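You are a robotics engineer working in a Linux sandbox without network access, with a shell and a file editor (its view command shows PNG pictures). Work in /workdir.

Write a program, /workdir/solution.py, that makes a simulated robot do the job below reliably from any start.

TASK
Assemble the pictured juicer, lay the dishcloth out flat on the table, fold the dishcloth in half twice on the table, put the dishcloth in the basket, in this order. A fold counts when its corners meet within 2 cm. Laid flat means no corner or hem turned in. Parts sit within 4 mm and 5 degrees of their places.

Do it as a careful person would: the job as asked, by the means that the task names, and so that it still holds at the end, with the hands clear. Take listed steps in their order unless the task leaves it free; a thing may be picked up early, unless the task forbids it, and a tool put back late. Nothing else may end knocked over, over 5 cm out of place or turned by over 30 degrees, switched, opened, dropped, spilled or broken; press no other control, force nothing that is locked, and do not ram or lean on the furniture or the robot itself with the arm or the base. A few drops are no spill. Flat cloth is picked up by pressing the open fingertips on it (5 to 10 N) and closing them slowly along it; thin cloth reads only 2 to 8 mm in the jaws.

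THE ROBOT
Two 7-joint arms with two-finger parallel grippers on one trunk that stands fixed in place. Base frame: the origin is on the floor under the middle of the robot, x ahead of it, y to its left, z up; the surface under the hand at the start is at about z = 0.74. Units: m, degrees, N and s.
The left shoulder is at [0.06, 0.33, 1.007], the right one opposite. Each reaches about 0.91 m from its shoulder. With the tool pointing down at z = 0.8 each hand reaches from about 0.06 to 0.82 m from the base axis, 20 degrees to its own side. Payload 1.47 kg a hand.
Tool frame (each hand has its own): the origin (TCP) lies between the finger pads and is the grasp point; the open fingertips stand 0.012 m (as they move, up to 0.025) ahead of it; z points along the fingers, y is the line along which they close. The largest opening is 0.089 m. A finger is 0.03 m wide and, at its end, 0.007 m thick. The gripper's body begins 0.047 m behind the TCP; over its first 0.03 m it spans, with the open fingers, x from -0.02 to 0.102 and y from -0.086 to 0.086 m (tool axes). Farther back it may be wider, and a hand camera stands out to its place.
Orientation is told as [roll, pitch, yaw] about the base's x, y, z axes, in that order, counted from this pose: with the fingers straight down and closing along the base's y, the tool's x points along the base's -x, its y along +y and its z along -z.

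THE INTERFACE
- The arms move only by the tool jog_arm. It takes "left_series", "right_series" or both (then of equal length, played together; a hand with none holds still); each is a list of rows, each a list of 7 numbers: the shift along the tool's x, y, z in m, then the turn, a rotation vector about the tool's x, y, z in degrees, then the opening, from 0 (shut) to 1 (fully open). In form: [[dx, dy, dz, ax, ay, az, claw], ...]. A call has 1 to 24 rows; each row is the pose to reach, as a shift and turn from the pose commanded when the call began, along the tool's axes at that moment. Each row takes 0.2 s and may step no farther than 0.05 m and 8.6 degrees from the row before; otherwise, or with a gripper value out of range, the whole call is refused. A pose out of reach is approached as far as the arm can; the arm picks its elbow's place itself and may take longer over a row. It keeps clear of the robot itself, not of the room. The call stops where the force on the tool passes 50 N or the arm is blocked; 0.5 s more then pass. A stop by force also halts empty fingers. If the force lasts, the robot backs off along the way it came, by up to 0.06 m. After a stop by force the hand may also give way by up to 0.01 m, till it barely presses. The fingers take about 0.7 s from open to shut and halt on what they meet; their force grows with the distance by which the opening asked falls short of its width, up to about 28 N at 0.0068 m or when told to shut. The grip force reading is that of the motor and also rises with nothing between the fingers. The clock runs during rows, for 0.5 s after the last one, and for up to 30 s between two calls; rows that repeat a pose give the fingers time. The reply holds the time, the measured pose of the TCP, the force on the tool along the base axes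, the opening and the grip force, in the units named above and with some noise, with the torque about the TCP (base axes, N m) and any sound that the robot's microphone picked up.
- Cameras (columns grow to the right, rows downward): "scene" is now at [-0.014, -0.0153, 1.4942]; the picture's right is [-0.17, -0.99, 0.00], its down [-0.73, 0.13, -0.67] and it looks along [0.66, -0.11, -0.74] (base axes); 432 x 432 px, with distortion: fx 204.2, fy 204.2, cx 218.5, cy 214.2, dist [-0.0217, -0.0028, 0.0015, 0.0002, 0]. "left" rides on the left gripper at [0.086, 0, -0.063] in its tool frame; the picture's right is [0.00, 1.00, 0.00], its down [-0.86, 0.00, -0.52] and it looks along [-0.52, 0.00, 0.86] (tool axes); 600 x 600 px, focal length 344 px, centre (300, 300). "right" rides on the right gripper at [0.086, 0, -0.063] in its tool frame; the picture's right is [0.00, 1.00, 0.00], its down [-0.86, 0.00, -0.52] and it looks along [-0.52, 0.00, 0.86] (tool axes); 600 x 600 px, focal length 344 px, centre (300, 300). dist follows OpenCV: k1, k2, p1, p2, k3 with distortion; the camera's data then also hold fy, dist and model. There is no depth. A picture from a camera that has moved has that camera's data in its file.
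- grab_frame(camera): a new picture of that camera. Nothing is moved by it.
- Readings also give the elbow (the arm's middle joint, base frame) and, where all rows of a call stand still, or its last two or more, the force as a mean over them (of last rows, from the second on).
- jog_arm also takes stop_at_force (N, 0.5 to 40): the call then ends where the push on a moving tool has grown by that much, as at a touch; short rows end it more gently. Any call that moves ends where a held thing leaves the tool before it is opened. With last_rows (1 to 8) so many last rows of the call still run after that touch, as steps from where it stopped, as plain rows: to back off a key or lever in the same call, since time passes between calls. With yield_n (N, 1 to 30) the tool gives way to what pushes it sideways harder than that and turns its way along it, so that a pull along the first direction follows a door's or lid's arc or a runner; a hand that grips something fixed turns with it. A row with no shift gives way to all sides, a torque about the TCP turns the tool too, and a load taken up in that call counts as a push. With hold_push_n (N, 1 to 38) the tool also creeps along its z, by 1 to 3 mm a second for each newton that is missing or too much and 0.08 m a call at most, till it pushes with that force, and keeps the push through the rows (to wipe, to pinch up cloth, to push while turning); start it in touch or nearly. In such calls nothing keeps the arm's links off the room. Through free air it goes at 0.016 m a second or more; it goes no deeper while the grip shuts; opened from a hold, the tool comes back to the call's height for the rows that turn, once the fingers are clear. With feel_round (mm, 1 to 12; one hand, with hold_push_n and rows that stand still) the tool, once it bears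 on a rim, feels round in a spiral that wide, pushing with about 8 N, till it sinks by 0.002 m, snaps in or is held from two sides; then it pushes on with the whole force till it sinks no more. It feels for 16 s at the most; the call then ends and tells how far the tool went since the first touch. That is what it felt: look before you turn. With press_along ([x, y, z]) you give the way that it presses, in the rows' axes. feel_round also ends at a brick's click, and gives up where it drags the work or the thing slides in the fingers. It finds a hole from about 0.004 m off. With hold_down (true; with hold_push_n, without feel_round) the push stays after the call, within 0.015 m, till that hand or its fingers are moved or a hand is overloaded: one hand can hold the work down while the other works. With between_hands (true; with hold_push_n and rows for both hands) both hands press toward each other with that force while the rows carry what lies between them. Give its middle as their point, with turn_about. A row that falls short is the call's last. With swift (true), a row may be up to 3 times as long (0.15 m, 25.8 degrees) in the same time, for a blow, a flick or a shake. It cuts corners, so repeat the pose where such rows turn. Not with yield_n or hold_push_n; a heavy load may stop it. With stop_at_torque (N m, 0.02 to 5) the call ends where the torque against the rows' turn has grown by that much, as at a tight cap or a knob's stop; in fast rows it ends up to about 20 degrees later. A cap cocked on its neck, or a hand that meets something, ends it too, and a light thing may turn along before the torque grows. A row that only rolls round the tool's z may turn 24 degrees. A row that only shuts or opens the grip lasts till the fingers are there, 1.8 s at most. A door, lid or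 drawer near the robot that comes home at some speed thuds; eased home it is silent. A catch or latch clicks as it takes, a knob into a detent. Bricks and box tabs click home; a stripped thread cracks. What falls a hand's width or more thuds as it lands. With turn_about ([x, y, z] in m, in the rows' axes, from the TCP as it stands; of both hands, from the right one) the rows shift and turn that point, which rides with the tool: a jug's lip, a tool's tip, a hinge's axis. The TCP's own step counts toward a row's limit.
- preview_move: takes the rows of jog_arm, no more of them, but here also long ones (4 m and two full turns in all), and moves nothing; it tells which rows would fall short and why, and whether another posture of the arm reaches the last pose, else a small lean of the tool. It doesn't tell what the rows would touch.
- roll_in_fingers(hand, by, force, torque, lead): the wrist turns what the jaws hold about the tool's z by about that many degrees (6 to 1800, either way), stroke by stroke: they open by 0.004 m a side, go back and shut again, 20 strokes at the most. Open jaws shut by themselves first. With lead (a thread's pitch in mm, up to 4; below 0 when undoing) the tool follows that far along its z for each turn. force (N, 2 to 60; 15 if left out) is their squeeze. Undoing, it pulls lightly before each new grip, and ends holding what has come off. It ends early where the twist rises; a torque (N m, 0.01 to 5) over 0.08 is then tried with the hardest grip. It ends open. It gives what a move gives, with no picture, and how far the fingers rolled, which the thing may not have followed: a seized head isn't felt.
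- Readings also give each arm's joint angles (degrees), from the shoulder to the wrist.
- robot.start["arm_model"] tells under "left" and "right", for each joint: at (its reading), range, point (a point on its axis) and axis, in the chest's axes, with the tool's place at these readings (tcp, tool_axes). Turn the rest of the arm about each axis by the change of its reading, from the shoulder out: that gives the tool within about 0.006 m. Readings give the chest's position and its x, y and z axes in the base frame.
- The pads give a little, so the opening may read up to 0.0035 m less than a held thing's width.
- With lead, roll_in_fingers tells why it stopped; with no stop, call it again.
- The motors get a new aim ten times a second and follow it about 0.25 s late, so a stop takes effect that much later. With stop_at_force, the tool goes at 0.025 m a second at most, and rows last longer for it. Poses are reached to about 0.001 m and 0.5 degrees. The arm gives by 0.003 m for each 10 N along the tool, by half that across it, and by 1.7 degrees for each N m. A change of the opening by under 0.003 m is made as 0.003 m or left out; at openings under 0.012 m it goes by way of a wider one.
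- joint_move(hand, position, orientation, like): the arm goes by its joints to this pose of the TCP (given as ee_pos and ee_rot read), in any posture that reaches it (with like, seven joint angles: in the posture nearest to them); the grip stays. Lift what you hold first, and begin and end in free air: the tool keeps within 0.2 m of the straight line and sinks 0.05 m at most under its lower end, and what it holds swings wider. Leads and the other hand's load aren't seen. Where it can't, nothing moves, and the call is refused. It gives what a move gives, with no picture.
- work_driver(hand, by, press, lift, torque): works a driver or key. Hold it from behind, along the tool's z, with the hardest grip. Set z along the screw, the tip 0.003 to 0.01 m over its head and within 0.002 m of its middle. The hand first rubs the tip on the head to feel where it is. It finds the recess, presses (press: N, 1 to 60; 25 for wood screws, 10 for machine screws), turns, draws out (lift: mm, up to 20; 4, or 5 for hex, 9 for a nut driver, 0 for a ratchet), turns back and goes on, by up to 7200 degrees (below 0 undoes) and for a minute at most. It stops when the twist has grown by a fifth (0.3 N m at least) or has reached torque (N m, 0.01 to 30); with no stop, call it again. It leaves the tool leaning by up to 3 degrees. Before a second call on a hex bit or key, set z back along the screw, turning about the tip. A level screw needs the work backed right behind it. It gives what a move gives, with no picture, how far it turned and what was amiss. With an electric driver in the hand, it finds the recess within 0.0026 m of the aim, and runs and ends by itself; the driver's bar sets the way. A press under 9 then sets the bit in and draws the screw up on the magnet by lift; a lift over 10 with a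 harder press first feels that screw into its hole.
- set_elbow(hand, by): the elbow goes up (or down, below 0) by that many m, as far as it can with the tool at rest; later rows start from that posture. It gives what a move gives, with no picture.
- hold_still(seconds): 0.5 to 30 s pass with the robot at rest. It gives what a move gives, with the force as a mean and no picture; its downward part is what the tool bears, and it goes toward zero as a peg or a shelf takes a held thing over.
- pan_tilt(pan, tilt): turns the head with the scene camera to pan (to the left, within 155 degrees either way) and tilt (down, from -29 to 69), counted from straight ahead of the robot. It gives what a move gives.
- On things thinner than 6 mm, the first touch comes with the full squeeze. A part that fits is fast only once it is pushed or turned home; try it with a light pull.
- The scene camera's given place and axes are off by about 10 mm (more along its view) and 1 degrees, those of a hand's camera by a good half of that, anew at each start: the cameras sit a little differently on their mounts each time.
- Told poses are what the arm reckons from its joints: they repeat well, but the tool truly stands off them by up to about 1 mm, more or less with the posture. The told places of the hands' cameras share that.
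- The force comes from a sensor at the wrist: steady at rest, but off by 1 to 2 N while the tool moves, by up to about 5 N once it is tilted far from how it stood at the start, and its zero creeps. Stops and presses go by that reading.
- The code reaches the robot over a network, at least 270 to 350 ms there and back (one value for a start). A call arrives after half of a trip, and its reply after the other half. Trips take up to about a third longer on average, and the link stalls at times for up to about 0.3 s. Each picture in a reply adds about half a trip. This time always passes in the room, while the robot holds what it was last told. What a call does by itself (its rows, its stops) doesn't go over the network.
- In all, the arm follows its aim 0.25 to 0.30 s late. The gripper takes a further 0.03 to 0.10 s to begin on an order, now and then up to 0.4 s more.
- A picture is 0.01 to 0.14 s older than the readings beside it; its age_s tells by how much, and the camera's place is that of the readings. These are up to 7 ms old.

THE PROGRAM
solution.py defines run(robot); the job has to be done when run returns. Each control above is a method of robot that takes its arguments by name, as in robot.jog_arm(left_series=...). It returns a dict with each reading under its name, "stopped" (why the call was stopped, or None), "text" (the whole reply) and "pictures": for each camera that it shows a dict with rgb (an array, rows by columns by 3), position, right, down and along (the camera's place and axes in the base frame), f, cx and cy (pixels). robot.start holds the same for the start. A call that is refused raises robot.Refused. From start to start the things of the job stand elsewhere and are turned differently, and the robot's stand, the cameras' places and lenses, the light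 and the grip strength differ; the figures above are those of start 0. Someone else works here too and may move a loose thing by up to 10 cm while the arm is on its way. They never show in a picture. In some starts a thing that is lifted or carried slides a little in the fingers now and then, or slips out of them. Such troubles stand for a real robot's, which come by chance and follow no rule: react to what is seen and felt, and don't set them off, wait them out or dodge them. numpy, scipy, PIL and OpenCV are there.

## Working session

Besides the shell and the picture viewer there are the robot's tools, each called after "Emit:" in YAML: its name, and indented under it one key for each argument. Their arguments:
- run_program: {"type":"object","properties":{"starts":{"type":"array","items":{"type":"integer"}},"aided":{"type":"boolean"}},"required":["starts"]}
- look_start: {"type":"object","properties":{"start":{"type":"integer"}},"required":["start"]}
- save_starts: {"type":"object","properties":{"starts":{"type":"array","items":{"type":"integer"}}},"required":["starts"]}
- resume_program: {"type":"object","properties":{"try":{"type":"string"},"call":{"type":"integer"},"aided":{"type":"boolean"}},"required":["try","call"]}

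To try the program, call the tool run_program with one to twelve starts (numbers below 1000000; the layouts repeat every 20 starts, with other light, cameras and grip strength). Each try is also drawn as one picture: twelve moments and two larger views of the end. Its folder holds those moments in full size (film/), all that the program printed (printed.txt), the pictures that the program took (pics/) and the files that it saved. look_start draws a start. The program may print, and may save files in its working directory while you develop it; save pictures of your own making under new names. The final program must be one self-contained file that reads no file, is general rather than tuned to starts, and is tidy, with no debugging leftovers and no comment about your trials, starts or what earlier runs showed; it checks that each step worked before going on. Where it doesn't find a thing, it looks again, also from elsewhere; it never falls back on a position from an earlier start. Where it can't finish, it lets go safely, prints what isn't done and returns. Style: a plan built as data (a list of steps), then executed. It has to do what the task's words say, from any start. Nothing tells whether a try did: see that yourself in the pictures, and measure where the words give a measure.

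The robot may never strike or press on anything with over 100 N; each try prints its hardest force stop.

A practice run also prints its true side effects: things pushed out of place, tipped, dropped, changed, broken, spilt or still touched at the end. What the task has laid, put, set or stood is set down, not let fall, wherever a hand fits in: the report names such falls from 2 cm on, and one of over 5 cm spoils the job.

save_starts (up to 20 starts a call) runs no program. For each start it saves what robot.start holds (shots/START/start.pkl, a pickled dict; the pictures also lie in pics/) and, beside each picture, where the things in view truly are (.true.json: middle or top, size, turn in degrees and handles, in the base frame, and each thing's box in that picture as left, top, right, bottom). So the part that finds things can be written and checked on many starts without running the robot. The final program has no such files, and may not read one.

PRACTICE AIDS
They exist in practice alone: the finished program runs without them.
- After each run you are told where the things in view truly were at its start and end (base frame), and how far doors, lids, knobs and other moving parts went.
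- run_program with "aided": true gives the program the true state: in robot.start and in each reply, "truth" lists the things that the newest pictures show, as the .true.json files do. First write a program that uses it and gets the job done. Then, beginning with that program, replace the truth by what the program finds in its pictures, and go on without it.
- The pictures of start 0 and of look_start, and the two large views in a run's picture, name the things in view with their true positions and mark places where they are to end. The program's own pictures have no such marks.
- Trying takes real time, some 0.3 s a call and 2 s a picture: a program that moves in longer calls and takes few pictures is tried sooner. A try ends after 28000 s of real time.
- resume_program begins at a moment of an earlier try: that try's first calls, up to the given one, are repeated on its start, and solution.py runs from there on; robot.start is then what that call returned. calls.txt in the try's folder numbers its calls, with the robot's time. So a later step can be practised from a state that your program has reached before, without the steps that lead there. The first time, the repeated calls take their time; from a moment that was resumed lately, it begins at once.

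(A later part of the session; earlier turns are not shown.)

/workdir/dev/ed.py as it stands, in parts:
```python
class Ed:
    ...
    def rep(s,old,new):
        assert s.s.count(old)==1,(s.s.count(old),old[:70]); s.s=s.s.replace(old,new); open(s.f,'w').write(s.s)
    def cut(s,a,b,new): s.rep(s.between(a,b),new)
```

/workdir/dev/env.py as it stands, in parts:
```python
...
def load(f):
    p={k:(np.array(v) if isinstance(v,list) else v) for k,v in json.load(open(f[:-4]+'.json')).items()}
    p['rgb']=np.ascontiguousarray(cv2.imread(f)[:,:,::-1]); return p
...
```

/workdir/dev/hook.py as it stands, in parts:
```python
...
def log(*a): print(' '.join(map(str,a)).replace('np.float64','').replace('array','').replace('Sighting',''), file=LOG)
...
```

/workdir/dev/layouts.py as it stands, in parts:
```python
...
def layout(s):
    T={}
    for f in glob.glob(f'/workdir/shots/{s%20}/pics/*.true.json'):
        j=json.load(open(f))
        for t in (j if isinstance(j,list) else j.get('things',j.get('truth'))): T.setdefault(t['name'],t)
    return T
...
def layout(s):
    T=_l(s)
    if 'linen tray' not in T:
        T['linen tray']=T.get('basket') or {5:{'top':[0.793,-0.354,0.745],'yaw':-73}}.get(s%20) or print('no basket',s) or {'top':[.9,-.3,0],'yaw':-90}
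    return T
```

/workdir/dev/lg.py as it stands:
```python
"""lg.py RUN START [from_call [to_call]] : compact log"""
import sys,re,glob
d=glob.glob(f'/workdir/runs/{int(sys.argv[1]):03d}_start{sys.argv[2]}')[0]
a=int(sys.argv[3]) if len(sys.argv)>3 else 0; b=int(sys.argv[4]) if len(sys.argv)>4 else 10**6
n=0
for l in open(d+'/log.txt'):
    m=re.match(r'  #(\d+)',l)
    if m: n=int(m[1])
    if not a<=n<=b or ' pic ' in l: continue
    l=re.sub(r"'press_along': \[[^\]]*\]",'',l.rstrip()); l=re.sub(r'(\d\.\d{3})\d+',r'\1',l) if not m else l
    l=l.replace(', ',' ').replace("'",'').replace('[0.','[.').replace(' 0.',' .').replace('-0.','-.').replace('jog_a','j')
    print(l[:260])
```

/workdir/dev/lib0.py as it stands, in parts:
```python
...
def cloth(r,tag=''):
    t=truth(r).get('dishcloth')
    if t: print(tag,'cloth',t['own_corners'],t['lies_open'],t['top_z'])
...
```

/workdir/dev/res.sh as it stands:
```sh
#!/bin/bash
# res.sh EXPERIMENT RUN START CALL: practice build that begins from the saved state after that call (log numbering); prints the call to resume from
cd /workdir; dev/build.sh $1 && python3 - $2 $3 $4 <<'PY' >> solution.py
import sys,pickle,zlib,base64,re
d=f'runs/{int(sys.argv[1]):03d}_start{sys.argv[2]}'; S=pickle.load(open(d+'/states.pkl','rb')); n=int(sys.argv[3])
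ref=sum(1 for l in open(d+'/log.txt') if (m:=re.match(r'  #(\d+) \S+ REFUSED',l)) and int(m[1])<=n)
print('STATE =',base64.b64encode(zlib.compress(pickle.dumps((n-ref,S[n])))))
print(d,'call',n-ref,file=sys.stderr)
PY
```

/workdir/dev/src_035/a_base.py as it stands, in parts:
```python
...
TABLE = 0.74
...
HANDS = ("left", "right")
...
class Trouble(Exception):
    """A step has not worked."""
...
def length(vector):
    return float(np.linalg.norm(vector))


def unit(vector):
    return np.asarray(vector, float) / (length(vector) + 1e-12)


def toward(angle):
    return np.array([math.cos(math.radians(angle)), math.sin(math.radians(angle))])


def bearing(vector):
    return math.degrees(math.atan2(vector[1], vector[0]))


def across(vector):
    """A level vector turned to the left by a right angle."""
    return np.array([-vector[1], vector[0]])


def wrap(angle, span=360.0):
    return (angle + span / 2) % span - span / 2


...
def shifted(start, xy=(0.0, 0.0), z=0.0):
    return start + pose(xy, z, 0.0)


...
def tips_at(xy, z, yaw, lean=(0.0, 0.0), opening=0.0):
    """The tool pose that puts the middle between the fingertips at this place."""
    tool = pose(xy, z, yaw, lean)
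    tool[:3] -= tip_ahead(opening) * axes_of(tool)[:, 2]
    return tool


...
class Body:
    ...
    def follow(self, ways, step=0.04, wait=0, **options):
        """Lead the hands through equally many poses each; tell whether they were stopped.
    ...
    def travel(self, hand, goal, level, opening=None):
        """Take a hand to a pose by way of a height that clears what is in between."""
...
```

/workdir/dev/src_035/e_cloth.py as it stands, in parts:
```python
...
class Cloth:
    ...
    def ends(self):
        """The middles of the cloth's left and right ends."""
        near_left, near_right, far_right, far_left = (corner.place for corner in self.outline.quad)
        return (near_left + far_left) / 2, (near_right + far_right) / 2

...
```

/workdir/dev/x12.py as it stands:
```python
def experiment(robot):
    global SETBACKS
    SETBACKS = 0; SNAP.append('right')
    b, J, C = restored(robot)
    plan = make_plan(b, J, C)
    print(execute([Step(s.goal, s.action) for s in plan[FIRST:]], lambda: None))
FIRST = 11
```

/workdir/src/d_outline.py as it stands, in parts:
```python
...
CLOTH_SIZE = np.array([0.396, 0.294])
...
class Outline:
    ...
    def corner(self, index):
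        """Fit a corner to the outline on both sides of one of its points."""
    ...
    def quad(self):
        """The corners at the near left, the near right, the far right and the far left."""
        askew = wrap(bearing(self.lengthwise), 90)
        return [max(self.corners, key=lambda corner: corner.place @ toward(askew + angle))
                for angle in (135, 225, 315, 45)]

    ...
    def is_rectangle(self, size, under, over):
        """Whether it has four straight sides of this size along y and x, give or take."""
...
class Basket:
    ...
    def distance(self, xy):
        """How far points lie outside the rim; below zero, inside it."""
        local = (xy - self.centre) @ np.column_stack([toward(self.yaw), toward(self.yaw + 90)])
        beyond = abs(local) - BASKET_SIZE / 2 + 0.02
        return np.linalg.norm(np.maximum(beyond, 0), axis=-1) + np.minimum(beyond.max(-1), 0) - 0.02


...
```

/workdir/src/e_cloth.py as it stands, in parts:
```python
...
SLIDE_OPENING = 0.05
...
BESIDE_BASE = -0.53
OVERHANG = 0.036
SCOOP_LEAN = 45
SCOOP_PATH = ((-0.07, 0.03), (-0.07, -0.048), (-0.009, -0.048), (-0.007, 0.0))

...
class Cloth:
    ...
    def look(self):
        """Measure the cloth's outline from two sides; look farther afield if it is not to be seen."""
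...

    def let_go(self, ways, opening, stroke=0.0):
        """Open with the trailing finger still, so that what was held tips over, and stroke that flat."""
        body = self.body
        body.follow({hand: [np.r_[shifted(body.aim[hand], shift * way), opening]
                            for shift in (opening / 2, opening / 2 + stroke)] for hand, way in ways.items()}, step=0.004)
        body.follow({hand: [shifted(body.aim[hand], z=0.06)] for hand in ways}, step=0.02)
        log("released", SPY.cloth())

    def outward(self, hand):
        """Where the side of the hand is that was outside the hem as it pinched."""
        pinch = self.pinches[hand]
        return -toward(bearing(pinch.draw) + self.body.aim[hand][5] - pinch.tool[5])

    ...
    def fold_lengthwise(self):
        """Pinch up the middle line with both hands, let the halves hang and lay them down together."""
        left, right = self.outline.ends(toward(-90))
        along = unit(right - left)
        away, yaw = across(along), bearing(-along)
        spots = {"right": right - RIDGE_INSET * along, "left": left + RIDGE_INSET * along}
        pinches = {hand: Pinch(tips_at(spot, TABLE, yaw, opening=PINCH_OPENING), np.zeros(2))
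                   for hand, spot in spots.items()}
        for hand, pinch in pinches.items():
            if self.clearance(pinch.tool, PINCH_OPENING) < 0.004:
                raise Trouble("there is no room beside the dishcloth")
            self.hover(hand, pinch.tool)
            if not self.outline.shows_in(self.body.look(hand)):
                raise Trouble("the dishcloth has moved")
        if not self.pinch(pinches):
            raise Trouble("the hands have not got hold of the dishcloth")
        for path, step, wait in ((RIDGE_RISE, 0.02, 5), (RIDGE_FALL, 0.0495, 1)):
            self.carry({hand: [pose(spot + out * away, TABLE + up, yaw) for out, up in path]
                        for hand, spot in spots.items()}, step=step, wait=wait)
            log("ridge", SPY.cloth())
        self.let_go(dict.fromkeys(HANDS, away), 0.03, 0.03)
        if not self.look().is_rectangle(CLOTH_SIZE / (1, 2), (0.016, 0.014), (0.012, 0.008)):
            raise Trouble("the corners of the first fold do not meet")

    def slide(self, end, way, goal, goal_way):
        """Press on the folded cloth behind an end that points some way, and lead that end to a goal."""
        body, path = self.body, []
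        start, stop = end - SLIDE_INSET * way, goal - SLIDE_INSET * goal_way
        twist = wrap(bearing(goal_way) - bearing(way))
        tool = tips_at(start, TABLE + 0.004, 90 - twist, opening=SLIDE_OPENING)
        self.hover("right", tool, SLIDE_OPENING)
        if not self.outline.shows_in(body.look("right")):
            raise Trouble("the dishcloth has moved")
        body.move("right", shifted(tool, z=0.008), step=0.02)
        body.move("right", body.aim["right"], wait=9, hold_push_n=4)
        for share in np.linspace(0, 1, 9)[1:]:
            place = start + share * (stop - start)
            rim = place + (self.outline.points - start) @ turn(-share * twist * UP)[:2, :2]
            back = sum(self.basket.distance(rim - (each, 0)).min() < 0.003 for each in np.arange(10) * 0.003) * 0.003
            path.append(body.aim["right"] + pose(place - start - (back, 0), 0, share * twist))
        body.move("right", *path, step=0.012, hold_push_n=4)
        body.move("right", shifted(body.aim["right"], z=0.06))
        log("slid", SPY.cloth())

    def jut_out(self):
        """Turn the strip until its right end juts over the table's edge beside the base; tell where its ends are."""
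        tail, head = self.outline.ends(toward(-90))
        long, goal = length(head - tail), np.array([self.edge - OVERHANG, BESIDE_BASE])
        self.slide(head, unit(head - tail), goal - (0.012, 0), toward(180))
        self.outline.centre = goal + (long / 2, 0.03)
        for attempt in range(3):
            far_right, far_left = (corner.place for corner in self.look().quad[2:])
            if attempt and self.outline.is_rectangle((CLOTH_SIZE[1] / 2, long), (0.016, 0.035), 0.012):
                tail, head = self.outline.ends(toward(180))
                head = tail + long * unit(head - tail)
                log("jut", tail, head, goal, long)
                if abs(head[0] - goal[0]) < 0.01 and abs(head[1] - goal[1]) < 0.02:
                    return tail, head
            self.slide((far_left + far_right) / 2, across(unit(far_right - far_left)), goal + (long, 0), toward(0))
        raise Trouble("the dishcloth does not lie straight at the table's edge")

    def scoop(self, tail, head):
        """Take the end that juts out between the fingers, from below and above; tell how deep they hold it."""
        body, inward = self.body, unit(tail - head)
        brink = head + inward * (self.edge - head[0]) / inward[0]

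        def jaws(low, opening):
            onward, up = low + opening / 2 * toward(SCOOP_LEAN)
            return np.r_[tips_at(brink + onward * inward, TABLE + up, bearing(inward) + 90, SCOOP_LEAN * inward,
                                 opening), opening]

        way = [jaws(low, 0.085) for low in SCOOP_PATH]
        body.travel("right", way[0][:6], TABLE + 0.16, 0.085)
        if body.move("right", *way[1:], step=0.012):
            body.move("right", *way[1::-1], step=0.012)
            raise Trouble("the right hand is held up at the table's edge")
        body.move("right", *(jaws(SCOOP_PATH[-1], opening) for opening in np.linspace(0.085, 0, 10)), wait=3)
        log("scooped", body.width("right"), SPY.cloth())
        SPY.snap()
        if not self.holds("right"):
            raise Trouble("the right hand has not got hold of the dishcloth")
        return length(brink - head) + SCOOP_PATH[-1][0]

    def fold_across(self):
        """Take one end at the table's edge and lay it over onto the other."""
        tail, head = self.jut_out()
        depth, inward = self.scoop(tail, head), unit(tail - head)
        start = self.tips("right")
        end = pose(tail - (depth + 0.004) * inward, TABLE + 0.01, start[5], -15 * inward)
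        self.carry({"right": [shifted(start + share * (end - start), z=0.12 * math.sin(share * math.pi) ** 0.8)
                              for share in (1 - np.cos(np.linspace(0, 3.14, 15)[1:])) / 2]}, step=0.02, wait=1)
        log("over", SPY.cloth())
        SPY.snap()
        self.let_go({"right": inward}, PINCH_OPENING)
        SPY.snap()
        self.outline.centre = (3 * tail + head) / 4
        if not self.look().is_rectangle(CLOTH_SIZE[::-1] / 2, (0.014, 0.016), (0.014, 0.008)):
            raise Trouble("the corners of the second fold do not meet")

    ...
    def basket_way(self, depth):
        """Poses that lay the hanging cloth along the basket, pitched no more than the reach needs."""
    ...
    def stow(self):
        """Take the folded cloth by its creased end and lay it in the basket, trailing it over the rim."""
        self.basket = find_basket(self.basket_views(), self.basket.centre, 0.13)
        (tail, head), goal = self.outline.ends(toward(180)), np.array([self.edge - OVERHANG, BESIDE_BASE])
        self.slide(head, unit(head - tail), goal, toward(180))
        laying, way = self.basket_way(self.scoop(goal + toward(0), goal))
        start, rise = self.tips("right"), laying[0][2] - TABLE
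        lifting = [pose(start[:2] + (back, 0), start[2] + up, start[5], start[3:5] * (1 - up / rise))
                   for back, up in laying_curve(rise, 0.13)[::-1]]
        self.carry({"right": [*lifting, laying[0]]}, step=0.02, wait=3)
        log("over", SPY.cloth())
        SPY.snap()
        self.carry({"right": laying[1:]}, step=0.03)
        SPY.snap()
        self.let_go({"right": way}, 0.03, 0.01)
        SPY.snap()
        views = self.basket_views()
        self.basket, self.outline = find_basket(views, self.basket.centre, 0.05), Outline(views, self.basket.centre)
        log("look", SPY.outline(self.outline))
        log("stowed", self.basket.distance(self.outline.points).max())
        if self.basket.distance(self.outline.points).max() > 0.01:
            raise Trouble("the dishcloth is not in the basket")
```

```bash
cd /workdir; cat src/d_outline.py src/f_plan.py dev/hook.py
```

```text
# ---------------------------------------------------------------- finding the cloth and the basket

CLOTH_SIZE = np.array([0.396, 0.294])
BASKET_SIZE = np.array([0.264, 0.214])
BASKET_FLOOR = TABLE + 0.005
BASKET_RIM = TABLE + 0.04
SPACING = 0.002


@dataclass(frozen=True)
class Corner:
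    """A vertex of an outline, the ways that its sides run, and how true a corner it looks.

    With a sense, it is a plain spot of a hem, and its ways lead along the hem and into the cloth.
    """
    place: np.ndarray
    onward: np.ndarray
    backward: np.ndarray
    quality: float
    sense: int = 0


def flawless(*flaws):
    return 1 / (1 + sum(flaw ** 2 for flaw in flaws))


class Outline:
    """The cloth's outline on the table, counter-clockwise, as all the views agree on it."""

    def __init__(self, views, centre, half=0.42, step=0.001):
        grid = Map(centre, half, step)
        reds = np.array([grid.of(view, view.colours["red"], TABLE + 0.002) for view in views])
        shown = np.array([grid.of(view, view.unhidden, TABLE + 0.002) for view in views]) > 0.9
        anywhere = (reds * shown).max(0)
        everywhere = np.where(shown, reds, 1).min(0) * shown.any(0)
        mask = (cv2.GaussianBlur(everywhere, (0, 0), 1.0) > 0.5).astype(np.uint8)
        contours = cv2.findContours(mask, cv2.RETR_EXTERNAL, cv2.CHAIN_APPROX_NONE)[0]
        contour = max(contours, key=cv2.contourArea, default=np.zeros((1, 1, 2), np.int32))
        self.area = cv2.contourArea(contour) * step ** 2
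        if self.area < 0.003:
            raise Trouble("the dishcloth is not to be seen")
        cells = contour[:, 0, ::-1]
        self.whole = bool(cv2.erode(shown.any(0).astype(np.uint8), np.ones((7, 7)))[tuple(cells.T)].all())
        parallax = cv2.distanceTransform((anywhere > 0.5).astype(np.uint8), cv2.DIST_L2, 3)
        points = np.c_[grid.origin + step * cells, step * parallax[tuple(cells.T)]]
        points = gaussian_filter1d(points, 1.5, axis=0, mode="wrap")
        run = np.r_[0, np.cumsum(np.linalg.norm(np.diff(points[:, :2], axis=0), axis=1))]
        even = np.column_stack([np.interp(np.arange(0, run[-1], SPACING), run, column) for column in points.T])
        self.points, self.raised = even[:, :2], even[:, 2]
        (x, y), sides, angle = cv2.minAreaRect(self.points.astype(np.float32))
        self.centre, self.size = np.array([x, y]), sorted(sides, reverse=True)
        self.lengthwise = toward(angle + 90 * (sides[1] > sides[0]))

    def index_of(self, place):
        return int(np.argmin(np.linalg.norm(self.points - place, axis=1)))

    def side(self, index, sense):
        """The line through the next points in one sense: its middle, way, bend and height."""
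        near = (index + sense * np.arange(3, 19)) % len(self.points)
        middle = self.points[near].mean(0)
        _, spread, axes = np.linalg.svd(self.points[near] - middle)
        way = axes[0] * np.sign(axes[0] @ (middle - self.points[index]))
        return middle, way, spread[1] / 4, self.raised[near].mean()

    def corner(self, index):
        """Fit a corner to the outline on both sides of one of its points."""
        (first, second), (onward, backward), bends, heights = zip(self.side(index, 1), self.side(index, -1))
        skew = wrap(bearing(backward) - bearing(onward) - 90)
        place = first + onward * np.linalg.lstsq(np.c_[onward, -backward], second - first)[0][0]
        blunt = np.linalg.norm(self.points - place, axis=1).min()
        return Corner(place if blunt < 0.005 else self.points[index], onward, backward,
                      flawless(skew / 20, sum(bends) / 0.002, blunt / 0.006, sum(heights) / 0.014))

    def hem_spot(self, index, sense):
        _, way, bend, height = self.side(index, sense)
        return Corner(self.points[index], way, sense * across(way), flawless(bend / 0.001, height / 0.004), sense)

    def hem_from(self, corner, sense):
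        """Spots along the outline from a corner, as far as it keeps its direction."""
        start, last = self.index_of(corner.place), corner.onward if sense > 0 else corner.backward
        for count in range(20, int(CLOTH_SIZE[0] / SPACING), 5):
            spot = self.hem_spot((start + sense * count) % len(self.points), -sense)
            if -spot.onward @ last < 0.95 or -spot.onward @ unit(spot.place - corner.place) < 0.85:
                return
            last = -spot.onward
            yield spot

    def same_as(self, corner):
        """This outline's corner or spot that matches one seen before, or None."""
        if corner.sense:
            seen = self.hem_spot(self.index_of(corner.place), corner.sense)
        else:
            seen = min(self.corners, key=lambda each: length(each.place - corner.place))
        return seen if length(seen.place - corner.place) < 0.04 and seen.onward @ corner.onward > 0.7 else None

    def shows_in(self, view):
        """Whether the cloth still lies as it did."""
        normals = np.gradient(self.points, axis=0)[:, ::-1] * (-1, 1) / SPACING
        rings = np.array([np.c_[self.points + aside * normals, np.full(len(normals), TABLE + 0.002)]
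                          for aside in (0.007, -0.014)])
        shown = view.sample(view.unhidden, rings).min(0) > 0.9
        inside, outside = view.sample(view.colours["red"], rings)[:, shown] > 0.5
        log("shows", shown.sum(), (inside & ~outside).mean())
        return (inside & ~outside).sum() >= 0.75 * shown.sum()

    @cached_property
    def corners(self):
        """The chief vertices of the outline's hull, counter-clockwise."""
        hull = sorted(cv2.convexHull(self.points.astype(np.float32), returnPoints=False).ravel())
        while len(hull) > 3:
            here = self.points[hull]
            before, after = np.roll(here, 1, 0) - here, np.roll(here, -1, 0) - here
            heights = (abs(before[:, 0] * after[:, 1] - before[:, 1] * after[:, 0])
                       / np.linalg.norm(after - before, axis=1))
            if heights.min() > 0.012:
                break
            del hull[np.argmin(heights)]
        return [max((self.corner((index + shift) % len(self.points)) for shift in range(-8, 9, 2)),
                    key=lambda corner: corner.quality) for index in hull]

    @cached_property
    def quad(self):
        """The corners at the near left, the near right, the far right and the far left."""
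        askew = wrap(bearing(self.lengthwise), 90)
        return [max(self.corners, key=lambda corner: corner.place @ toward(askew + angle))
                for angle in (135, 225, 315, 45)]

    def ends(self, way):
        """The middles of two opposite sides, the second of them this way, by lines through all four."""
        corners, lines = [corner.place for corner in self.quad], []
        for start, end in zip(corners, corners[1:] + corners[:1]):
            side = end - start
            along, aside = ((self.points - start) @ np.c_[side, across(side)] / (side @ side + 1e-9)).T
            near = (abs(along - 0.5) < 0.42) & (abs(aside) * length(side) < 0.025)
            if near.sum() < 10 or length(side) < 0.08:
                raise Trouble("the dishcloth has lost its shape")
            slope, offset = np.polyfit(along[near], aside[near], 1)
            lines.append(np.cross(np.r_[start + offset * across(side), 1],
                                  np.r_[end + (offset + slope) * across(side), 1]))
        meets = np.cross(np.roll(lines, 1, 0), lines)
        meets = meets[:, :2] / meets[:, 2:]
        middles = (meets + np.roll(meets, 1, 0)) / 2
        ahead = int(np.argmax((middles - self.centre) @ way / np.linalg.norm(middles - self.centre, axis=1)))
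        return middles[ahead - 2], middles[ahead]

    def is_rectangle(self, size, under, over):
        """Whether it has four straight sides of this size along y and x, give or take."""
        corners = np.array([corner.place for corner in self.quad])
        sides = np.roll(corners, -1, 0) - corners
        excess = np.linalg.norm(sides, axis=1).reshape(2, 2) - size
        depths = np.array([(self.points - corner) @ across(unit(side)) for corner, side in zip(corners, sides)])
        log("rect", excess.ravel(), depths.min(0).min().round(4), depths.min(0).max().round(4), [round(c.quality, 2) for c in self.quad])
        return bool((excess > -np.array(under)).all() and (excess < over).all() and abs(depths.min(0)).max() < 0.016)


@dataclass(frozen=True)
class Basket:
    centre: np.ndarray
    yaw: float

    def distance(self, xy):
        """How far points lie outside the rim; below zero, inside it."""
        local = (xy - self.centre) @ np.column_stack([toward(self.yaw), toward(self.yaw + 90)])
        beyond = abs(local) - BASKET_SIZE / 2 + 0.02
        return np.linalg.norm(np.maximum(beyond, 0), axis=-1) + np.minimum(beyond.max(-1), 0) - 0.02


def blend(grid, views, images, z):
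    """The mean of what the views show on a grid."""
    shown = [grid.of(view, view.unhidden, z) > 0.99 for view in views]
    shown = [cv2.erode(each.astype(np.float32), np.ones((5, 5)))[..., None] for each in shown]
    return sum(each * np.atleast_3d(image) for each, image in zip(shown, images)) / (sum(shown) + 0.3)


def find_basket(views, centre, half, step=0.003):
    """The basket, by the edges of its rim and its golden colour."""
    grid, patch = Map(centre, np.add(half, 0.18), step), Map((0, 0), 0.18, step)
    edges = blend(grid, views, [edge_field(grid.of(view, view.light, BASKET_RIM), 0.04) for view in views],
                  BASKET_RIM)
    wicker = blend(grid, views, [grid.of(view, view.colours["wicker"], BASKET_RIM) for view in views],
                   BASKET_RIM)[..., 0]
    found = []
    for yaw in range(-180, 0, 3):
        distance = Basket(np.zeros(2), yaw).distance(patch.xy).astype(np.float32)
        angle = 2 * np.arctan2(*np.gradient(distance))
        rim, inside, around = (zone.astype(np.float32) / zone.sum() for zone in (
            abs(distance + 0.004) < 0.006, abs(distance + 0.02) < 0.015, abs(distance - 0.025) < 0.01))
        score = (cv2.filter2D(edges[..., 0], -1, rim * np.cos(angle))
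                 + cv2.filter2D(edges[..., 1], -1, rim * np.sin(angle))
                 + cv2.filter2D(wicker, -1, 0.5 * (inside - around)))
        found.append((float(score.max()), Basket(grid.peak(score), yaw)))
    score, basket = max(found, key=lambda each: each[0])
    log("basket", score, basket)
    if score < 0.3:
        raise Trouble("the basket is not to be seen")
    return basket


def table_edge(views):
    """Where along x the bright top begins."""
    grid = Map((0.3, -0.25), (0.18, 0.3), 0.002)
    steps = [np.gradient(grid.of(view, view.light[..., 0].copy(), TABLE), axis=0) for view in views]
    return float(grid.xy[np.argmax(np.clip(blend(grid, views, steps, TABLE), -0.3, 0.3).sum((1, 2))), 0, 0])


# ---------------------------------------------------------------- the plan

SPREAD = "lay the dishcloth out flat"
SETBACKS = 5


@dataclass(frozen=True)
class Step:
    """An action that raises Trouble unless it has worked, and the step to go back to in that case."""
    goal: str
    action: Callable
    back_to: str = ""


def make_plan(body, juicer, cloth):
    return [
        Step("find the juicer's parts", juicer.search),
        Step("true up the left camera", juicer.true_up),
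        *(Step(f"fit the {fitting.part.name}", partial(juicer.fit, fitting)) for fitting in FITTINGS),
        Step("find the dishcloth and the basket", cloth.search),
        Step(SPREAD, cloth.spread),
        Step("fold the dishcloth once", cloth.fold_lengthwise, back_to=SPREAD),
        Step("fold the dishcloth again", cloth.fold_across, back_to=SPREAD),
        Step("put the dishcloth in the basket", cloth.stow, back_to=SPREAD),
        Step("take the hands clear", partial(body.park, "right")),
    ]


def execute(plan, let_go):
    """Work through the steps; tell which are not done."""
    goals, count, setbacks = [step.goal for step in plan], 0, 0
    while count < len(plan):
        step = plan[count]
        try:
            log("STEP", step.goal)
            step.action()
            count += 1
        except Trouble as trouble:
            print(f"could not {step.goal}: {trouble}")
            log("TROUBLE", trouble)
            let_go()
            setbacks += 1
            if setbacks > SETBACKS:
                break
            count = goals.index(step.back_to or step.goal)
    return goals[count:]


def run(robot):
    body = Body(robot)
    juicer = Juicer(body)
    cloth = Cloth(body, juicer)
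    undone = execute(make_plan(body, juicer, cloth), cloth.put_down)
    print("not done: " + "; ".join(undone) if undone else "done")


# ---- practice-only logging ----
import pickle, time, traceback, sys
np.set_printoptions(precision=4, suppress=True, linewidth=200)
LOG = open("log.txt", "w", buffering=1)
NAMES={'stand':'juicer stand','cup':'juice cup','strainer':'pip strainer','sieve':'pulp sieve','lime cone':'lime cone','lemon cone':'lemon cone','dome':'dust dome','grip':'dome grip'}
def log(*a): print(' '.join(map(str,a)).replace('np.float64','').replace('array','').replace('Sighting',''), file=LOG)
class Spy:
    def __init__(s, robot):
        s._r = robot; s.start = robot.start; s.Refused = robot.Refused; s.n = 0; s.truth = {}; s.t = 0; s.hist=[]; s.t0=time.time(); s.note(robot.start)
    def note(s, r):
        for t in r.get('truth') or []: s.truth[t['name']] = t
        if r.get('truth'): s.hist.append((s.n, r['truth'], {k:v for k,v in r.items() if k.endswith(('ee_pos','ee_rot','width','time_s'))}))
    def __getattr__(s, name):
        f = getattr(s._r, name)
        def call(**kw):
            keep_state(s.n)
            try: r = f(**kw)
            except s.Refused as e:
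                s.n += 1; log(f'  #{s.n} {name} REFUSED', e); raise
            s.n += 1; s.note(r); s.t = r.get('time_s', s.t)
            if name == 'grab_frame': log(f'  #{s.n} pic', kw['camera']); return r
            hs = [h for h in HANDS if h + '_series' in kw or kw.get('hand') == h] or ['left']
            o = {k: v for k, v in kw.items() if k not in ('left_series', 'right_series', 'position', 'orientation', 'like', 'hand', 'press_along')}
            extra = [l.replace('out of reach, approached as far as the arm can', 'OOR') for l in r['text'].split('\n') if not l.startswith(('left_', 'right_', 'time_s', 'chest', 'head', 'truth')) and l.strip() and 'stops so far' not in l and 'all rows' not in l.lower() and 'joints allow' not in l]
            log(f'  #{s.n} {s.t} {name[:5]}', len(kw.get(hs[0] + '_series', [])), o or '', *[f"{h[0]} {r[h+'_ee_pos']} {r[h+'_ee_rot']} F{r.get(h+'_mean force', r[h+'_wrist_force'])} w{r[h+'_grip_width']}" for h in hs], 'STOP ' + r['stopped'].split('; the commanded')[0].replace('the force on the tool changed by as much as was asked','force') if r['stopped'] else '', ' | '.join(l for l in extra if not (r['stopped'] and l[:15] in r['stopped']))[:300], {k:v for k,v in r.items() if k not in s.start and k not in ('truth','stopped','text') and 'mean' not in k and 'allow' not in k and 'stopped' not in k and 'reach' not in k and k not in ('heard','stops so far')} or '')
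            return r
        return call
    def foot(s, part):
        t = s.truth.get(NAMES[part.name])
        if not t: return None
        c = np.array([*t['centre'][:2], t['foot_top_z'][0]])
        if part.name == 'cup': c[:2] -= 0.018 * toward(t['yaw'])
        return c, t['tilt'], t['yaw']
real_run = run
def run(robot):
    global SPY
    SPY = Spy(robot)
    try: experiment(SPY)
    except Exception:
        log(traceback.format_exc()); print(traceback.format_exc().strip().split('\n')[-1][:200])
    finally:
        keep_state(SPY.n); pickle.dump(STATES, open('states.pkl', 'wb'))
        pickle.dump(SPY.hist, open('truth.pkl', 'wb'))
        if BODIES: pickle.dump(BODIES[0].cameras, open('cameras.pkl', 'wb'))
        log('wall', round(time.time() - SPY.t0), 'sim', SPY.t)
BODIES = []
_init = Body.__init__
def _init2(self, robot): _init(self, robot); BODIES.append(self)
Body.__init__ = _init2
def _cloth(s):
    t = s.truth.get('dishcloth')
    return t and ('CLOTH', t['own_corners'], t['lies_open'], t['top_z'])
def _outline(s, o):
    return ('OUT area %.4f whole %d size %.3f %.3f' % (o.area, o.whole, *o.size), [(*np.round(c.place, 3).tolist(), round(float(c.quality), 2)) for c in o.corners], s.cloth())
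Spy.cloth, Spy.outline = _cloth, _outline
def fake_juicer(robot, b):
    J = Juicer(b); t = robot.truth['juicer stand']
    J.seen[STAND] = Sighting(np.r_[t['centre'][:2], TABLE]); J.level = lambda: 0.973
    return J
STANDS = [[0.383, -0.042], [0.458, 0.15], [0.43, 0.047], [0.431, 0.0], [0.409, 0.132], [0.329, 0.007], [0.442, -0.045], [0.309, -0.029], [0.386, 0.048], [0.295, 0.149], [0.317, 0.143], [0.308, -0.037], [0.337, -0.003], [0.338, 0.189], [0.407, -0.016], [0.445, 0.125], [0.491, 0.149], [0.384, 0.125], [0.344, 0.033], [0.413, 0.077]]
def layout_index(robot):
    return int(np.argmin(np.linalg.norm(np.array(STANDS) - robot.truth['juicer stand']['centre'][:2], axis=1)))
def real_juicer(robot, b):
    J = Juicer(b); J.search(); J.true_up(); J.level = lambda: 0.973
    return J
STATES = {}; LIVE = {}
def _track(cls):
    init = cls.__init__
    def init2(self, *a): init(self, *a); LIVE[cls.__name__] = self
    cls.__init__ = init2
for _c in (Body, Juicer, Cloth): _track(_c)
def _plain(v):
    if isinstance(v, dict): return ('dict', [(_plain(k), _plain(x)) for k, x in v.items()])
    if isinstance(v, (list, tuple)): return (type(v).__name__, [_plain(x) for x in v])
    if isinstance(v, Part): return ('part', v.name)
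    if isinstance(v, (Arm, Sighting, Outline, Corner, Basket, Pinch)): return ('obj', type(v).__name__, _plain(dict(v.__dict__)))
    return ('raw', v)
def _live(v):
    if v[0] == 'dict': return {_live(k): _live(x) for k, x in v[1]}
    if v[0] in ('list', 'tuple'): return {'list': list, 'tuple': tuple}[v[0]](map(_live, v[1]))
    if v[0] == 'part': return next(p for p in PARTS if p.name == v[1])
    if v[0] == 'obj': o = object.__new__(globals()[v[1]]); o.__dict__.update(_live(v[2])); return o
    return v[1]
def keep_state(n):
    STATES[n] = pickle.dumps({k: _plain({a: x for a, x in o.__dict__.items() if not callable(x) and a not in ('robot', 'body', 'juicer', 'views', 'level', 'reading')}) for k, o in LIVE.items()})
def restored(robot):
    import base64, zlib
    n, blob = pickle.loads(zlib.decompress(base64.b64decode(STATE))); st = pickle.loads(blob); robot.n = n
    b, J, C = (object.__new__(c) for c in (Body, Juicer, Cloth))
    for o in (b, J, C): o.__dict__.update(_live(st[type(o).__name__])); LIVE[type(o).__name__] = o
    b.robot, b.reading, J.body, J.views, C.body, C.juicer = robot, robot.start, b, [], b, J
    if len(J.stack) < 8: J.level = lambda: 0.973
    BODIES.append(b)
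    return b, J, C
SNAP = []
def _snap(s):
    for cam in SNAP: s.grab_frame(camera=cam)
Spy.snap = _snap
def true_corners(): return np.array(SPY.truth['dishcloth']['own_corners'])
def try_pinch(b, C, hand, spot, inward, yaw, inner, opening, lean, force, steps=12):
    yaw = yaw + wrap(bearing(across(inward)) - yaw, 180)
    tool = tips_at(spot + (inner - opening / 2) * inward, TABLE + 0.0006, yaw, lean * inward, opening)
    b.move(hand, np.r_[shifted(tool, z=0.04), opening], shifted(tool, z=0.012), step=0.02, wait=1)
    shares = np.r_[np.zeros(7), np.linspace(0, 1, steps)]
    C.rub(hand, b.aim[hand], np.outer(shares, opening / 2 * inward), opening * (1 - shares), force)
    lifted = shifted(tool, opening / 2 * inward, 0.012)
    for _ in range(2):
        if not b.move(hand, np.r_[lifted, 0], wait=1): break
    C.pinches[hand] = Pinch(tips_at(spot + (inner - PINCH_OPENING / 2) * inward, TABLE, yaw, (0, 0), PINCH_OPENING), inward, spot)
    return lifted
```

```bash
cd /workdir; cat dev/layouts.py | head -60; cat dev/ed.py; python3 - <<'E'
import pickle,glob
for d in sorted(glob.glob('runs/035_start*')):
    S=pickle.load(open(d+'/states.pkl','rb')); st=pickle.loads(S[max(S)])['Cloth']
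    print(d,[v for k,v in st[1] if k[1]=='edge'])
E
```

```text
import json,glob,numpy as np,pickle
def layout(s):
    T={}
    for f in glob.glob(f'/workdir/shots/{s%20}/pics/*.true.json'):
        j=json.load(open(f))
        for t in (j if isinstance(j,list) else j.get('things',j.get('truth'))): T.setdefault(t['name'],t)
    return T
_l=layout
def layout(s):
    T=_l(s)
    if 'linen tray' not in T:
        T['linen tray']=T.get('basket') or {5:{'top':[0.793,-0.354,0.745],'yaw':-73}}.get(s%20) or print('no basket',s) or {'top':[.9,-.3,0],'yaw':-90}
    return T
class Ed:
    def __init__(s,f): s.f='/workdir/'+f; s.s=open(s.f).read()
    def between(s,a,b):
        assert s.s.count(a)==1,(s.s.count(a),a); i=s.s.index(a); return s.s[i:s.s.index(b,i)] if b else s.s[i:]
    def rep(s,old,new):
        assert s.s.count(old)==1,(s.s.count(old),old[:70]); s.s=s.s.replace(old,new); open(s.f,'w').write(s.s)
    def cut(s,a,b,new): s.rep(s.between(a,b),new)
runs/035_start40 [('raw', 0.188)]
runs/035_start41 [('raw', 0.33599999999999997)]
runs/035_start42 [('raw', 0.28400000000000003)]
runs/035_start43 [('raw', 0.28600000000000003)]
runs/035_start44 [('raw', 0.23399999999999999)]
runs/035_start45 [('raw', 0.188)]
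runs/035_start46 [('raw', 0.28400000000000003)]
runs/035_start47 [('raw', 0.186)]
runs/035_start48 [('raw', 0.184)]
runs/035_start49 [('raw', 0.186)]
```

```bash
cd /workdir; python3 dev/lg.py 43 45 2>/dev/null | cut -c1-330 | grep -n -E "slid|scooped|jut|over|released|look|rect" | head -40
```

```text
17:released (CLOTH [[.26 -.121 .745] [.267 -.506 .753] [.267 -.509 .741] [.261 -.123 .741]] .52 .753)
24:look (OUT area .057 whole 1 size .396 .152 [(0.267 -.507 .81) (0.411 -.51 .75) (0.406 -.116 .82) (0.259 -.124 .86)] (CLOTH [[.26 -.121 .745] [.267 -.506 .753] [.267 -.509 .741] [.261 -.123 .741]] .52 .753))
25:rect [-.012 -.002 -.002  -.000] -.007 .004 [(0.86) (0.81) (0.75) (0.82)]
27:jut [ .339 -.313] [ .344 -.53 ] -91.042 .391 .391
38:look (OUT area .054 whole 1 size .379 .166 [(0.201 -.638 .74) (0.544 -.591 .86) (0.533 -.446 .85) (0.278 -.46 .07) (0.16 -.497 .52)] (CLOTH [[.535 -.446 .745] [.153 -.501 .736] [.155 -.505 .725] [.533 -.447 .741]] .48 .769))
39:jut [ .345  -.533] [ .344 -.53 ] -5.776 .391 .371
43:scooped .003 (CLOTH [[.535 -.446 .746] [.152 -.502 .759] [.148 -.505 .75] [.533 -.447 .741]] .48 .765)
46:over (CLOTH [[.538 -.447 .745] [.519 -.465 .771] [.498 -.471 .781] [.536 -.447 .741]] .26 .781)
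49:released (CLOTH [[.538 -.446 .743] [.529 -.458 .745] [.528 -.461 .75] [.535 -.447 .741]] .26 .755)
54:look (OUT area .030 whole 1 size .201 .154 [(0.346 -.607 .73) (0.544 -.593 .39) (0.535 -.447 .89) (0.338 -.457 .77)] (CLOTH [[.538 -.446 .743] [.529 -.458 .745] [.528 -.461 .75] [.535 -.447 .741]] .26 .755))
55:rect [ .002  .000 -.000 -.000] -.006 .001 [(0.77) (0.73) (0.39) (0.89)]
57:jut [ .441 -.527] [ .247 -.53  ] -182.254 .199 .199
69:look (OUT area .027 whole 1 size .190 .154 [(0.16 -.592 .42) (0.163 -.6 .2) (0.351 -.606 .64) (0.345 -.454 .78) (0.165 -.452 .56)] (CLOTH [[.167 -.607 .713] [.162 -.596 .733] [.159 -.593 .742] [.178 -.606 .711]] .26 .755))
70:jut [ .248 -.530] [ .247 -.53  ] -.306 .199 .184
78:scooped .004 (CLOTH [[.152 -.587 .719] [.147 -.594 .753] [.15 -.593 .761] [.173 -.606 .708]] .24 .769)
83:over (CLOTH [[.76 -.304 1.001] [.772 -.275 1.031] [.771 -.251 1.035] [.765 -.29 .835]] .12 1.035)
88:released (CLOTH [[.846 -.451 .755] [.872 -.433 .758] [.877 -.429 .772] [.731 -.43 .746]] .23 .781)
94:look (OUT area .026 whole 1 size .179 .176 [(0.75 -.478 .45) (0.895 -.427 .37) (0.859 -.296 .54) (0.789 -.283 .09) (0.702 -.312 .6) (0.701 -.409 .3)] (CLOTH [[.846 -.451 .755] [.872 -.433 .758] [.877 -.429 .772] [.731 -.43 .746]] .23 .781))
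```

```bash
cd /workdir; cat dev/env.py | head -20; python3 - <<'E'
exec(open('dev/env.py').read())
exec(open('dev/layouts.py').read())
EDGE={**dict.fromkeys((0,5,7,8,9,10,11,18),.185),**dict.fromkeys((4,12,13,17,19),.235),**dict.fromkeys((2,3,6,14,15),.285),1:.335,16:.335}
for s in range(20):
    T=layout(s); b=T['linen tray']; B=Basket(np.array((b.get('top') or b['centre'])[:2]),b['yaw']); e=EDGE[s]
    out=[]
    for ov,y in ((.008,-.53),(.018,-.53),(.026,-.53),(.008,-.55),(.008,-.57)):
        g=np.array([(x,yy) for x in np.linspace(e-ov,e-ov+.397,30) for yy in np.linspace(y-.076,y+.076,20)])
        out.append(round(B.distance(g).min(),3))
    tb=[t for n,t in T.items() if 'table' in n]
    print(s,e,B.centre,B.yaw,out,[ (t.get('top') or t.get('centre'), t.get('size')) for t in tb][:1])
E
```

```text
import glob, json, os, pickle, sys, time
for _f in sorted(glob.glob('/workdir/src/*.py')): exec(compile(open(_f).read(),_f,'exec'))
def log(*a): pass
class SPY:
    foot=staticmethod(lambda p:None)
np.set_printoptions(precision=4,suppress=True,linewidth=170)
def load(f):
    p={k:(np.array(v) if isinstance(v,list) else v) for k,v in json.load(open(f[:-4]+'.json')).items()}
    p['rgb']=np.ascontiguousarray(cv2.imread(f)[:,:,::-1]); return p
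def files(d,h): return [f for f in sorted(glob.glob(d+f'/pics/*_{h}.png'),key=lambda s:int(os.path.basename(s).split('_')[0])) if not os.path.basename(f).startswith('000_')]
def camera(d,h,n=5):
    if os.path.exists(d+'/cameras.pkl'):
        c=pickle.load(open(d+'/cameras.pkl','rb'))
        if h in c: return c[h]
    c=f'/workdir/dev/cache/{os.path.basename(d)}_{h}.pkl'
    if not os.path.exists(c):
        pics=[load(f) for f in files(d,h)[:n]]; pickle.dump((fit_mount(pics),colour_cast(pics)),open(c,'wb'))
    return pickle.load(open(c,'rb'))
def views(d,h):
    c=camera(d,h); return [View(load(f),*c) for f in files(d,h)]
0 0.185 [ 0.771 -0.402] -116.0 [np.float64(0.05), np.float64(0.06), np.float64(0.068), np.float64(0.05), np.float64(0.056)] [([0.585, 0.165, 0.74], [1.92, 0.78])]
no basket 1
1 0.335 [ 0.9 -0.3] -90 [np.float64(0.078), np.float64(0.088), np.float64(0.095), np.float64(0.088), np.float64(0.101)] [([0.735, 0.315, 0.74], [1.92, 0.78])]
2 0.285 [ 0.742 -0.302] -81.0 [np.float64(0.008), np.float64(0.009), np.float64(0.013), np.float64(0.028), np.float64(0.048)] [([0.685, 0.265, 0.74], [1.92, 0.78])]
3 0.285 [ 0.8   -0.346] -98.0 [np.float64(0.006), np.float64(0.015), np.float64(0.023), np.float64(0.018), np.float64(0.035)] [([0.685, 0.215, 0.74], [1.92, 0.78])]
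4 0.235 [ 0.765 -0.295] -77.0 [np.float64(0.067), np.float64(0.076), np.float64(0.084), np.float64(0.076), np.float64(0.088)] [([0.635, 0.315, 0.74], [1.92, 0.78])]
5 0.185 [ 0.793 -0.354] -73.0 [np.float64(0.132), np.float64(0.141), np.float64(0.149), np.float64(0.138), np.float64(0.143)] [([0.585, 0.215, 0.74], [1.92, 0.78])]
6 0.285 [ 0.85  -0.393] -72.0 [np.float64(0.079), np.float64(0.089), np.float64(0.096), np.float64(0.085), np.float64(0.092)] [([0.685, 0.165, 0.74], [1.92, 0.78])]
7 0.185 [ 0.698 -0.414] -78.0 [np.float64(0.023), np.float64(0.032), np.float64(0.04), np.float64(0.027), np.float64(0.031)] [([0.585, 0.165, 0.74], [1.92, 0.78])]
8 0.185 [ 0.656 -0.336] -109.0 [np.float64(0.006), np.float64(0.01), np.float64(0.012), np.float64(0.025), np.float64(0.044)] [([0.585, 0.265, 0.74], [1.92, 0.78])]
9 0.185 [ 0.695 -0.234] -62.0 [np.float64(0.106), np.float64(0.114), np.float64(0.12), np.float64(0.119), np.float64(0.134)] [([0.585, 0.365, 0.74], [1.92, 0.78])]
10 0.185 [ 0.768 -0.276] -102.0 [np.float64(0.102), np.float64(0.109), np.float64(0.115), np.float64(0.117), np.float64(0.133)] [([0.585, 0.315, 0.74], [1.92, 0.78])]
11 0.185 [ 0.706 -0.408] -86.0 [np.float64(0.028), np.float64(0.038), np.float64(0.046), np.float64(0.029), np.float64(0.031)] [([0.585, 0.165, 0.74], [1.92, 0.78])]
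12 0.235 [ 0.819 -0.398] -94.0 [np.float64(0.08), np.float64(0.09), np.float64(0.098), np.float64(0.08), np.float64(0.08)] [([0.635, 0.165, 0.74], [1.92, 0.78])]
13 0.235 [ 0.777 -0.225] -116.0 [np.float64(0.141), np.float64(0.145), np.float64(0.149), np.float64(0.159), np.float64(0.177)] [([0.635, 0.365, 0.74], [1.92, 0.78])]
14 0.285 [ 0.869 -0.412] -61.0 [np.float64(0.084), np.float64(0.093), np.float64(0.1), np.float64(0.094), np.float64(0.103)] [([0.685, 0.165, 0.74], [1.92, 0.78])]
15 0.285 [ 0.882 -0.25 ] -74.0 [np.float64(0.151), np.float64(0.16), np.float64(0.168), np.float64(0.161), np.float64(0.172)] [([0.685, 0.315, 0.74], [1.92, 0.78])]
16 0.335 [ 0.838 -0.242] -81.0 [np.float64(0.079), np.float64(0.084), np.float64(0.088), np.float64(0.097), np.float64(0.116)] [([0.735, 0.315, 0.74], [1.92, 0.78])]
17 0.235 [ 0.811 -0.249] -94.0 [np.float64(0.116), np.float64(0.123), np.float64(0.129), np.float64(0.131), np.float64(0.147)] [([0.635, 0.315, 0.74], [1.92, 0.78])]
18 0.185 [ 0.789 -0.352] -82.0 [np.float64(0.12), np.float64(0.13), np.float64(0.138), np.float64(0.123), np.float64(0.126)] [([0.585, 0.215, 0.74], [1.92, 0.78])]
19 0.235 [ 0.683 -0.265] -93.0 [np.float64(0.06), np.float64(0.06), np.float64(0.061), np.float64(0.08), np.float64(0.1)] [([0.635, 0.265, 0.74], [1.92, 0.78])]
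```

```bash
cd /workdir; python3 - <<'E'
exec(open('dev/ed.py').read())
e=Ed('src/e_cloth.py')
e.rep('OVERHANG = 0.036','OVERHANG = 0.027')
e.rep('SCOOP_PATH = ((-0.07, 0.03), (-0.07, -0.048), (-0.009, -0.048), (-0.007, 0.0))','SCOOP_PATH = ((-0.06, 0.03), (-0.06, -0.04), (-0.007, -0.04), (-0.006, 0.0))')
e.cut('    def let_go(self','    def outward','''    def let_go(self, ways, opening, stroke=0.0, rise=0.0):
        """Open with the trailing finger still, so that what was held tips over, and stroke that flat."""
        body = self.body
        body.follow({hand: [np.r_[shifted(body.aim[hand], (opening / 2 + share * stroke) * way, share * rise), opening]
                            for share in (0, 1)] for hand, way in ways.items()}, step=0.004)
        body.follow({hand: [shifted(body.aim[hand], z=0.06)] for hand in ways}, step=0.02)
        log("released", SPY.cloth())

''')
e.rep('self.let_go(dict.fromkeys(HANDS, away), 0.03, 0.03)','self.let_go(dict.fromkeys(HANDS, away), 0.03, 0.026, 0.004)')
e.cut('    def jut_out(self','        def jaws(low','''    def turn_to_edge(self):
        """Turn the strip until it lies straight, with its right end at the table's edge beside the base."""
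        tail, head = self.outline.ends(toward(-90))
        long, goal = length(head - tail), np.array([self.edge - 0.008, BESIDE_BASE])
        self.slide(head, unit(head - tail), goal - (0.01, 0), toward(180))
        self.outline.centre = goal + (long / 2, 0.03)
        for attempt in range(3):
            far_right, far_left = (corner.place for corner in self.look().quad[2:])
            if attempt and self.outline.is_rectangle((CLOTH_SIZE[1] / 2, long), 0.016, 0.012):
                return
            self.slide((far_left + far_right) / 2, across(unit(far_right - far_left)), goal + (long, 0), toward(0))
        raise Trouble("the dishcloth does not lie straight at the table's edge")

    def jut_out(self):
        """Pull the near end over the table's edge; tell where the two ends are then."""
        tail, head = self.outline.ends(toward(180))
        way = unit(head - tail)
        shift = way * (self.edge - OVERHANG - head[0]) / way[0]
        self.slide(head, way, head + shift, way)
        log("jut", tail + shift, head + shift)
        return tail + shift, head + shift

    def scoop(self, tail, head):
        """Take the end that juts out between the fingers, from below and above; tell how deep they hold it."""
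        body, inward = self.body, unit(tail - head)
        brink = head + inward * (self.edge - head[0]) / inward[0]

''')
e.rep('''        tail, head = self.jut_out()
        depth,''','''        self.turn_to_edge()
        tail, head = self.jut_out()
        depth,''')
e.rep('''        (tail, head), goal = self.outline.ends(toward(180)), np.array([self.edge - OVERHANG, BESIDE_BASE])
        self.slide(head, unit(head - tail), goal, toward(180))
        laying, way = self.basket_way(self.scoop(goal + toward(0), goal))
''','''        laying, way = self.basket_way(self.scoop(*self.jut_out()))
''')
e.rep('''        tool = tips_at(start, TABLE + 0.004, 90 - twist, opening=SLIDE_OPENING)''','''        tool = tips_at(start, TABLE + 0.004, 90 + wrap(bearing(goal_way), 180) - twist, opening=SLIDE_OPENING)''')
e.rep('''        body.travel("right", way[0][:6], TABLE + 0.16, 0.085)
''','''        body.travel("right", way[0][:6], TABLE + 0.16, 0.085)
        SPY.snap()
''')
E
dev/res.sh dev/x12.py 35 45 96
```

```text
runs/035_start45 call 96
```

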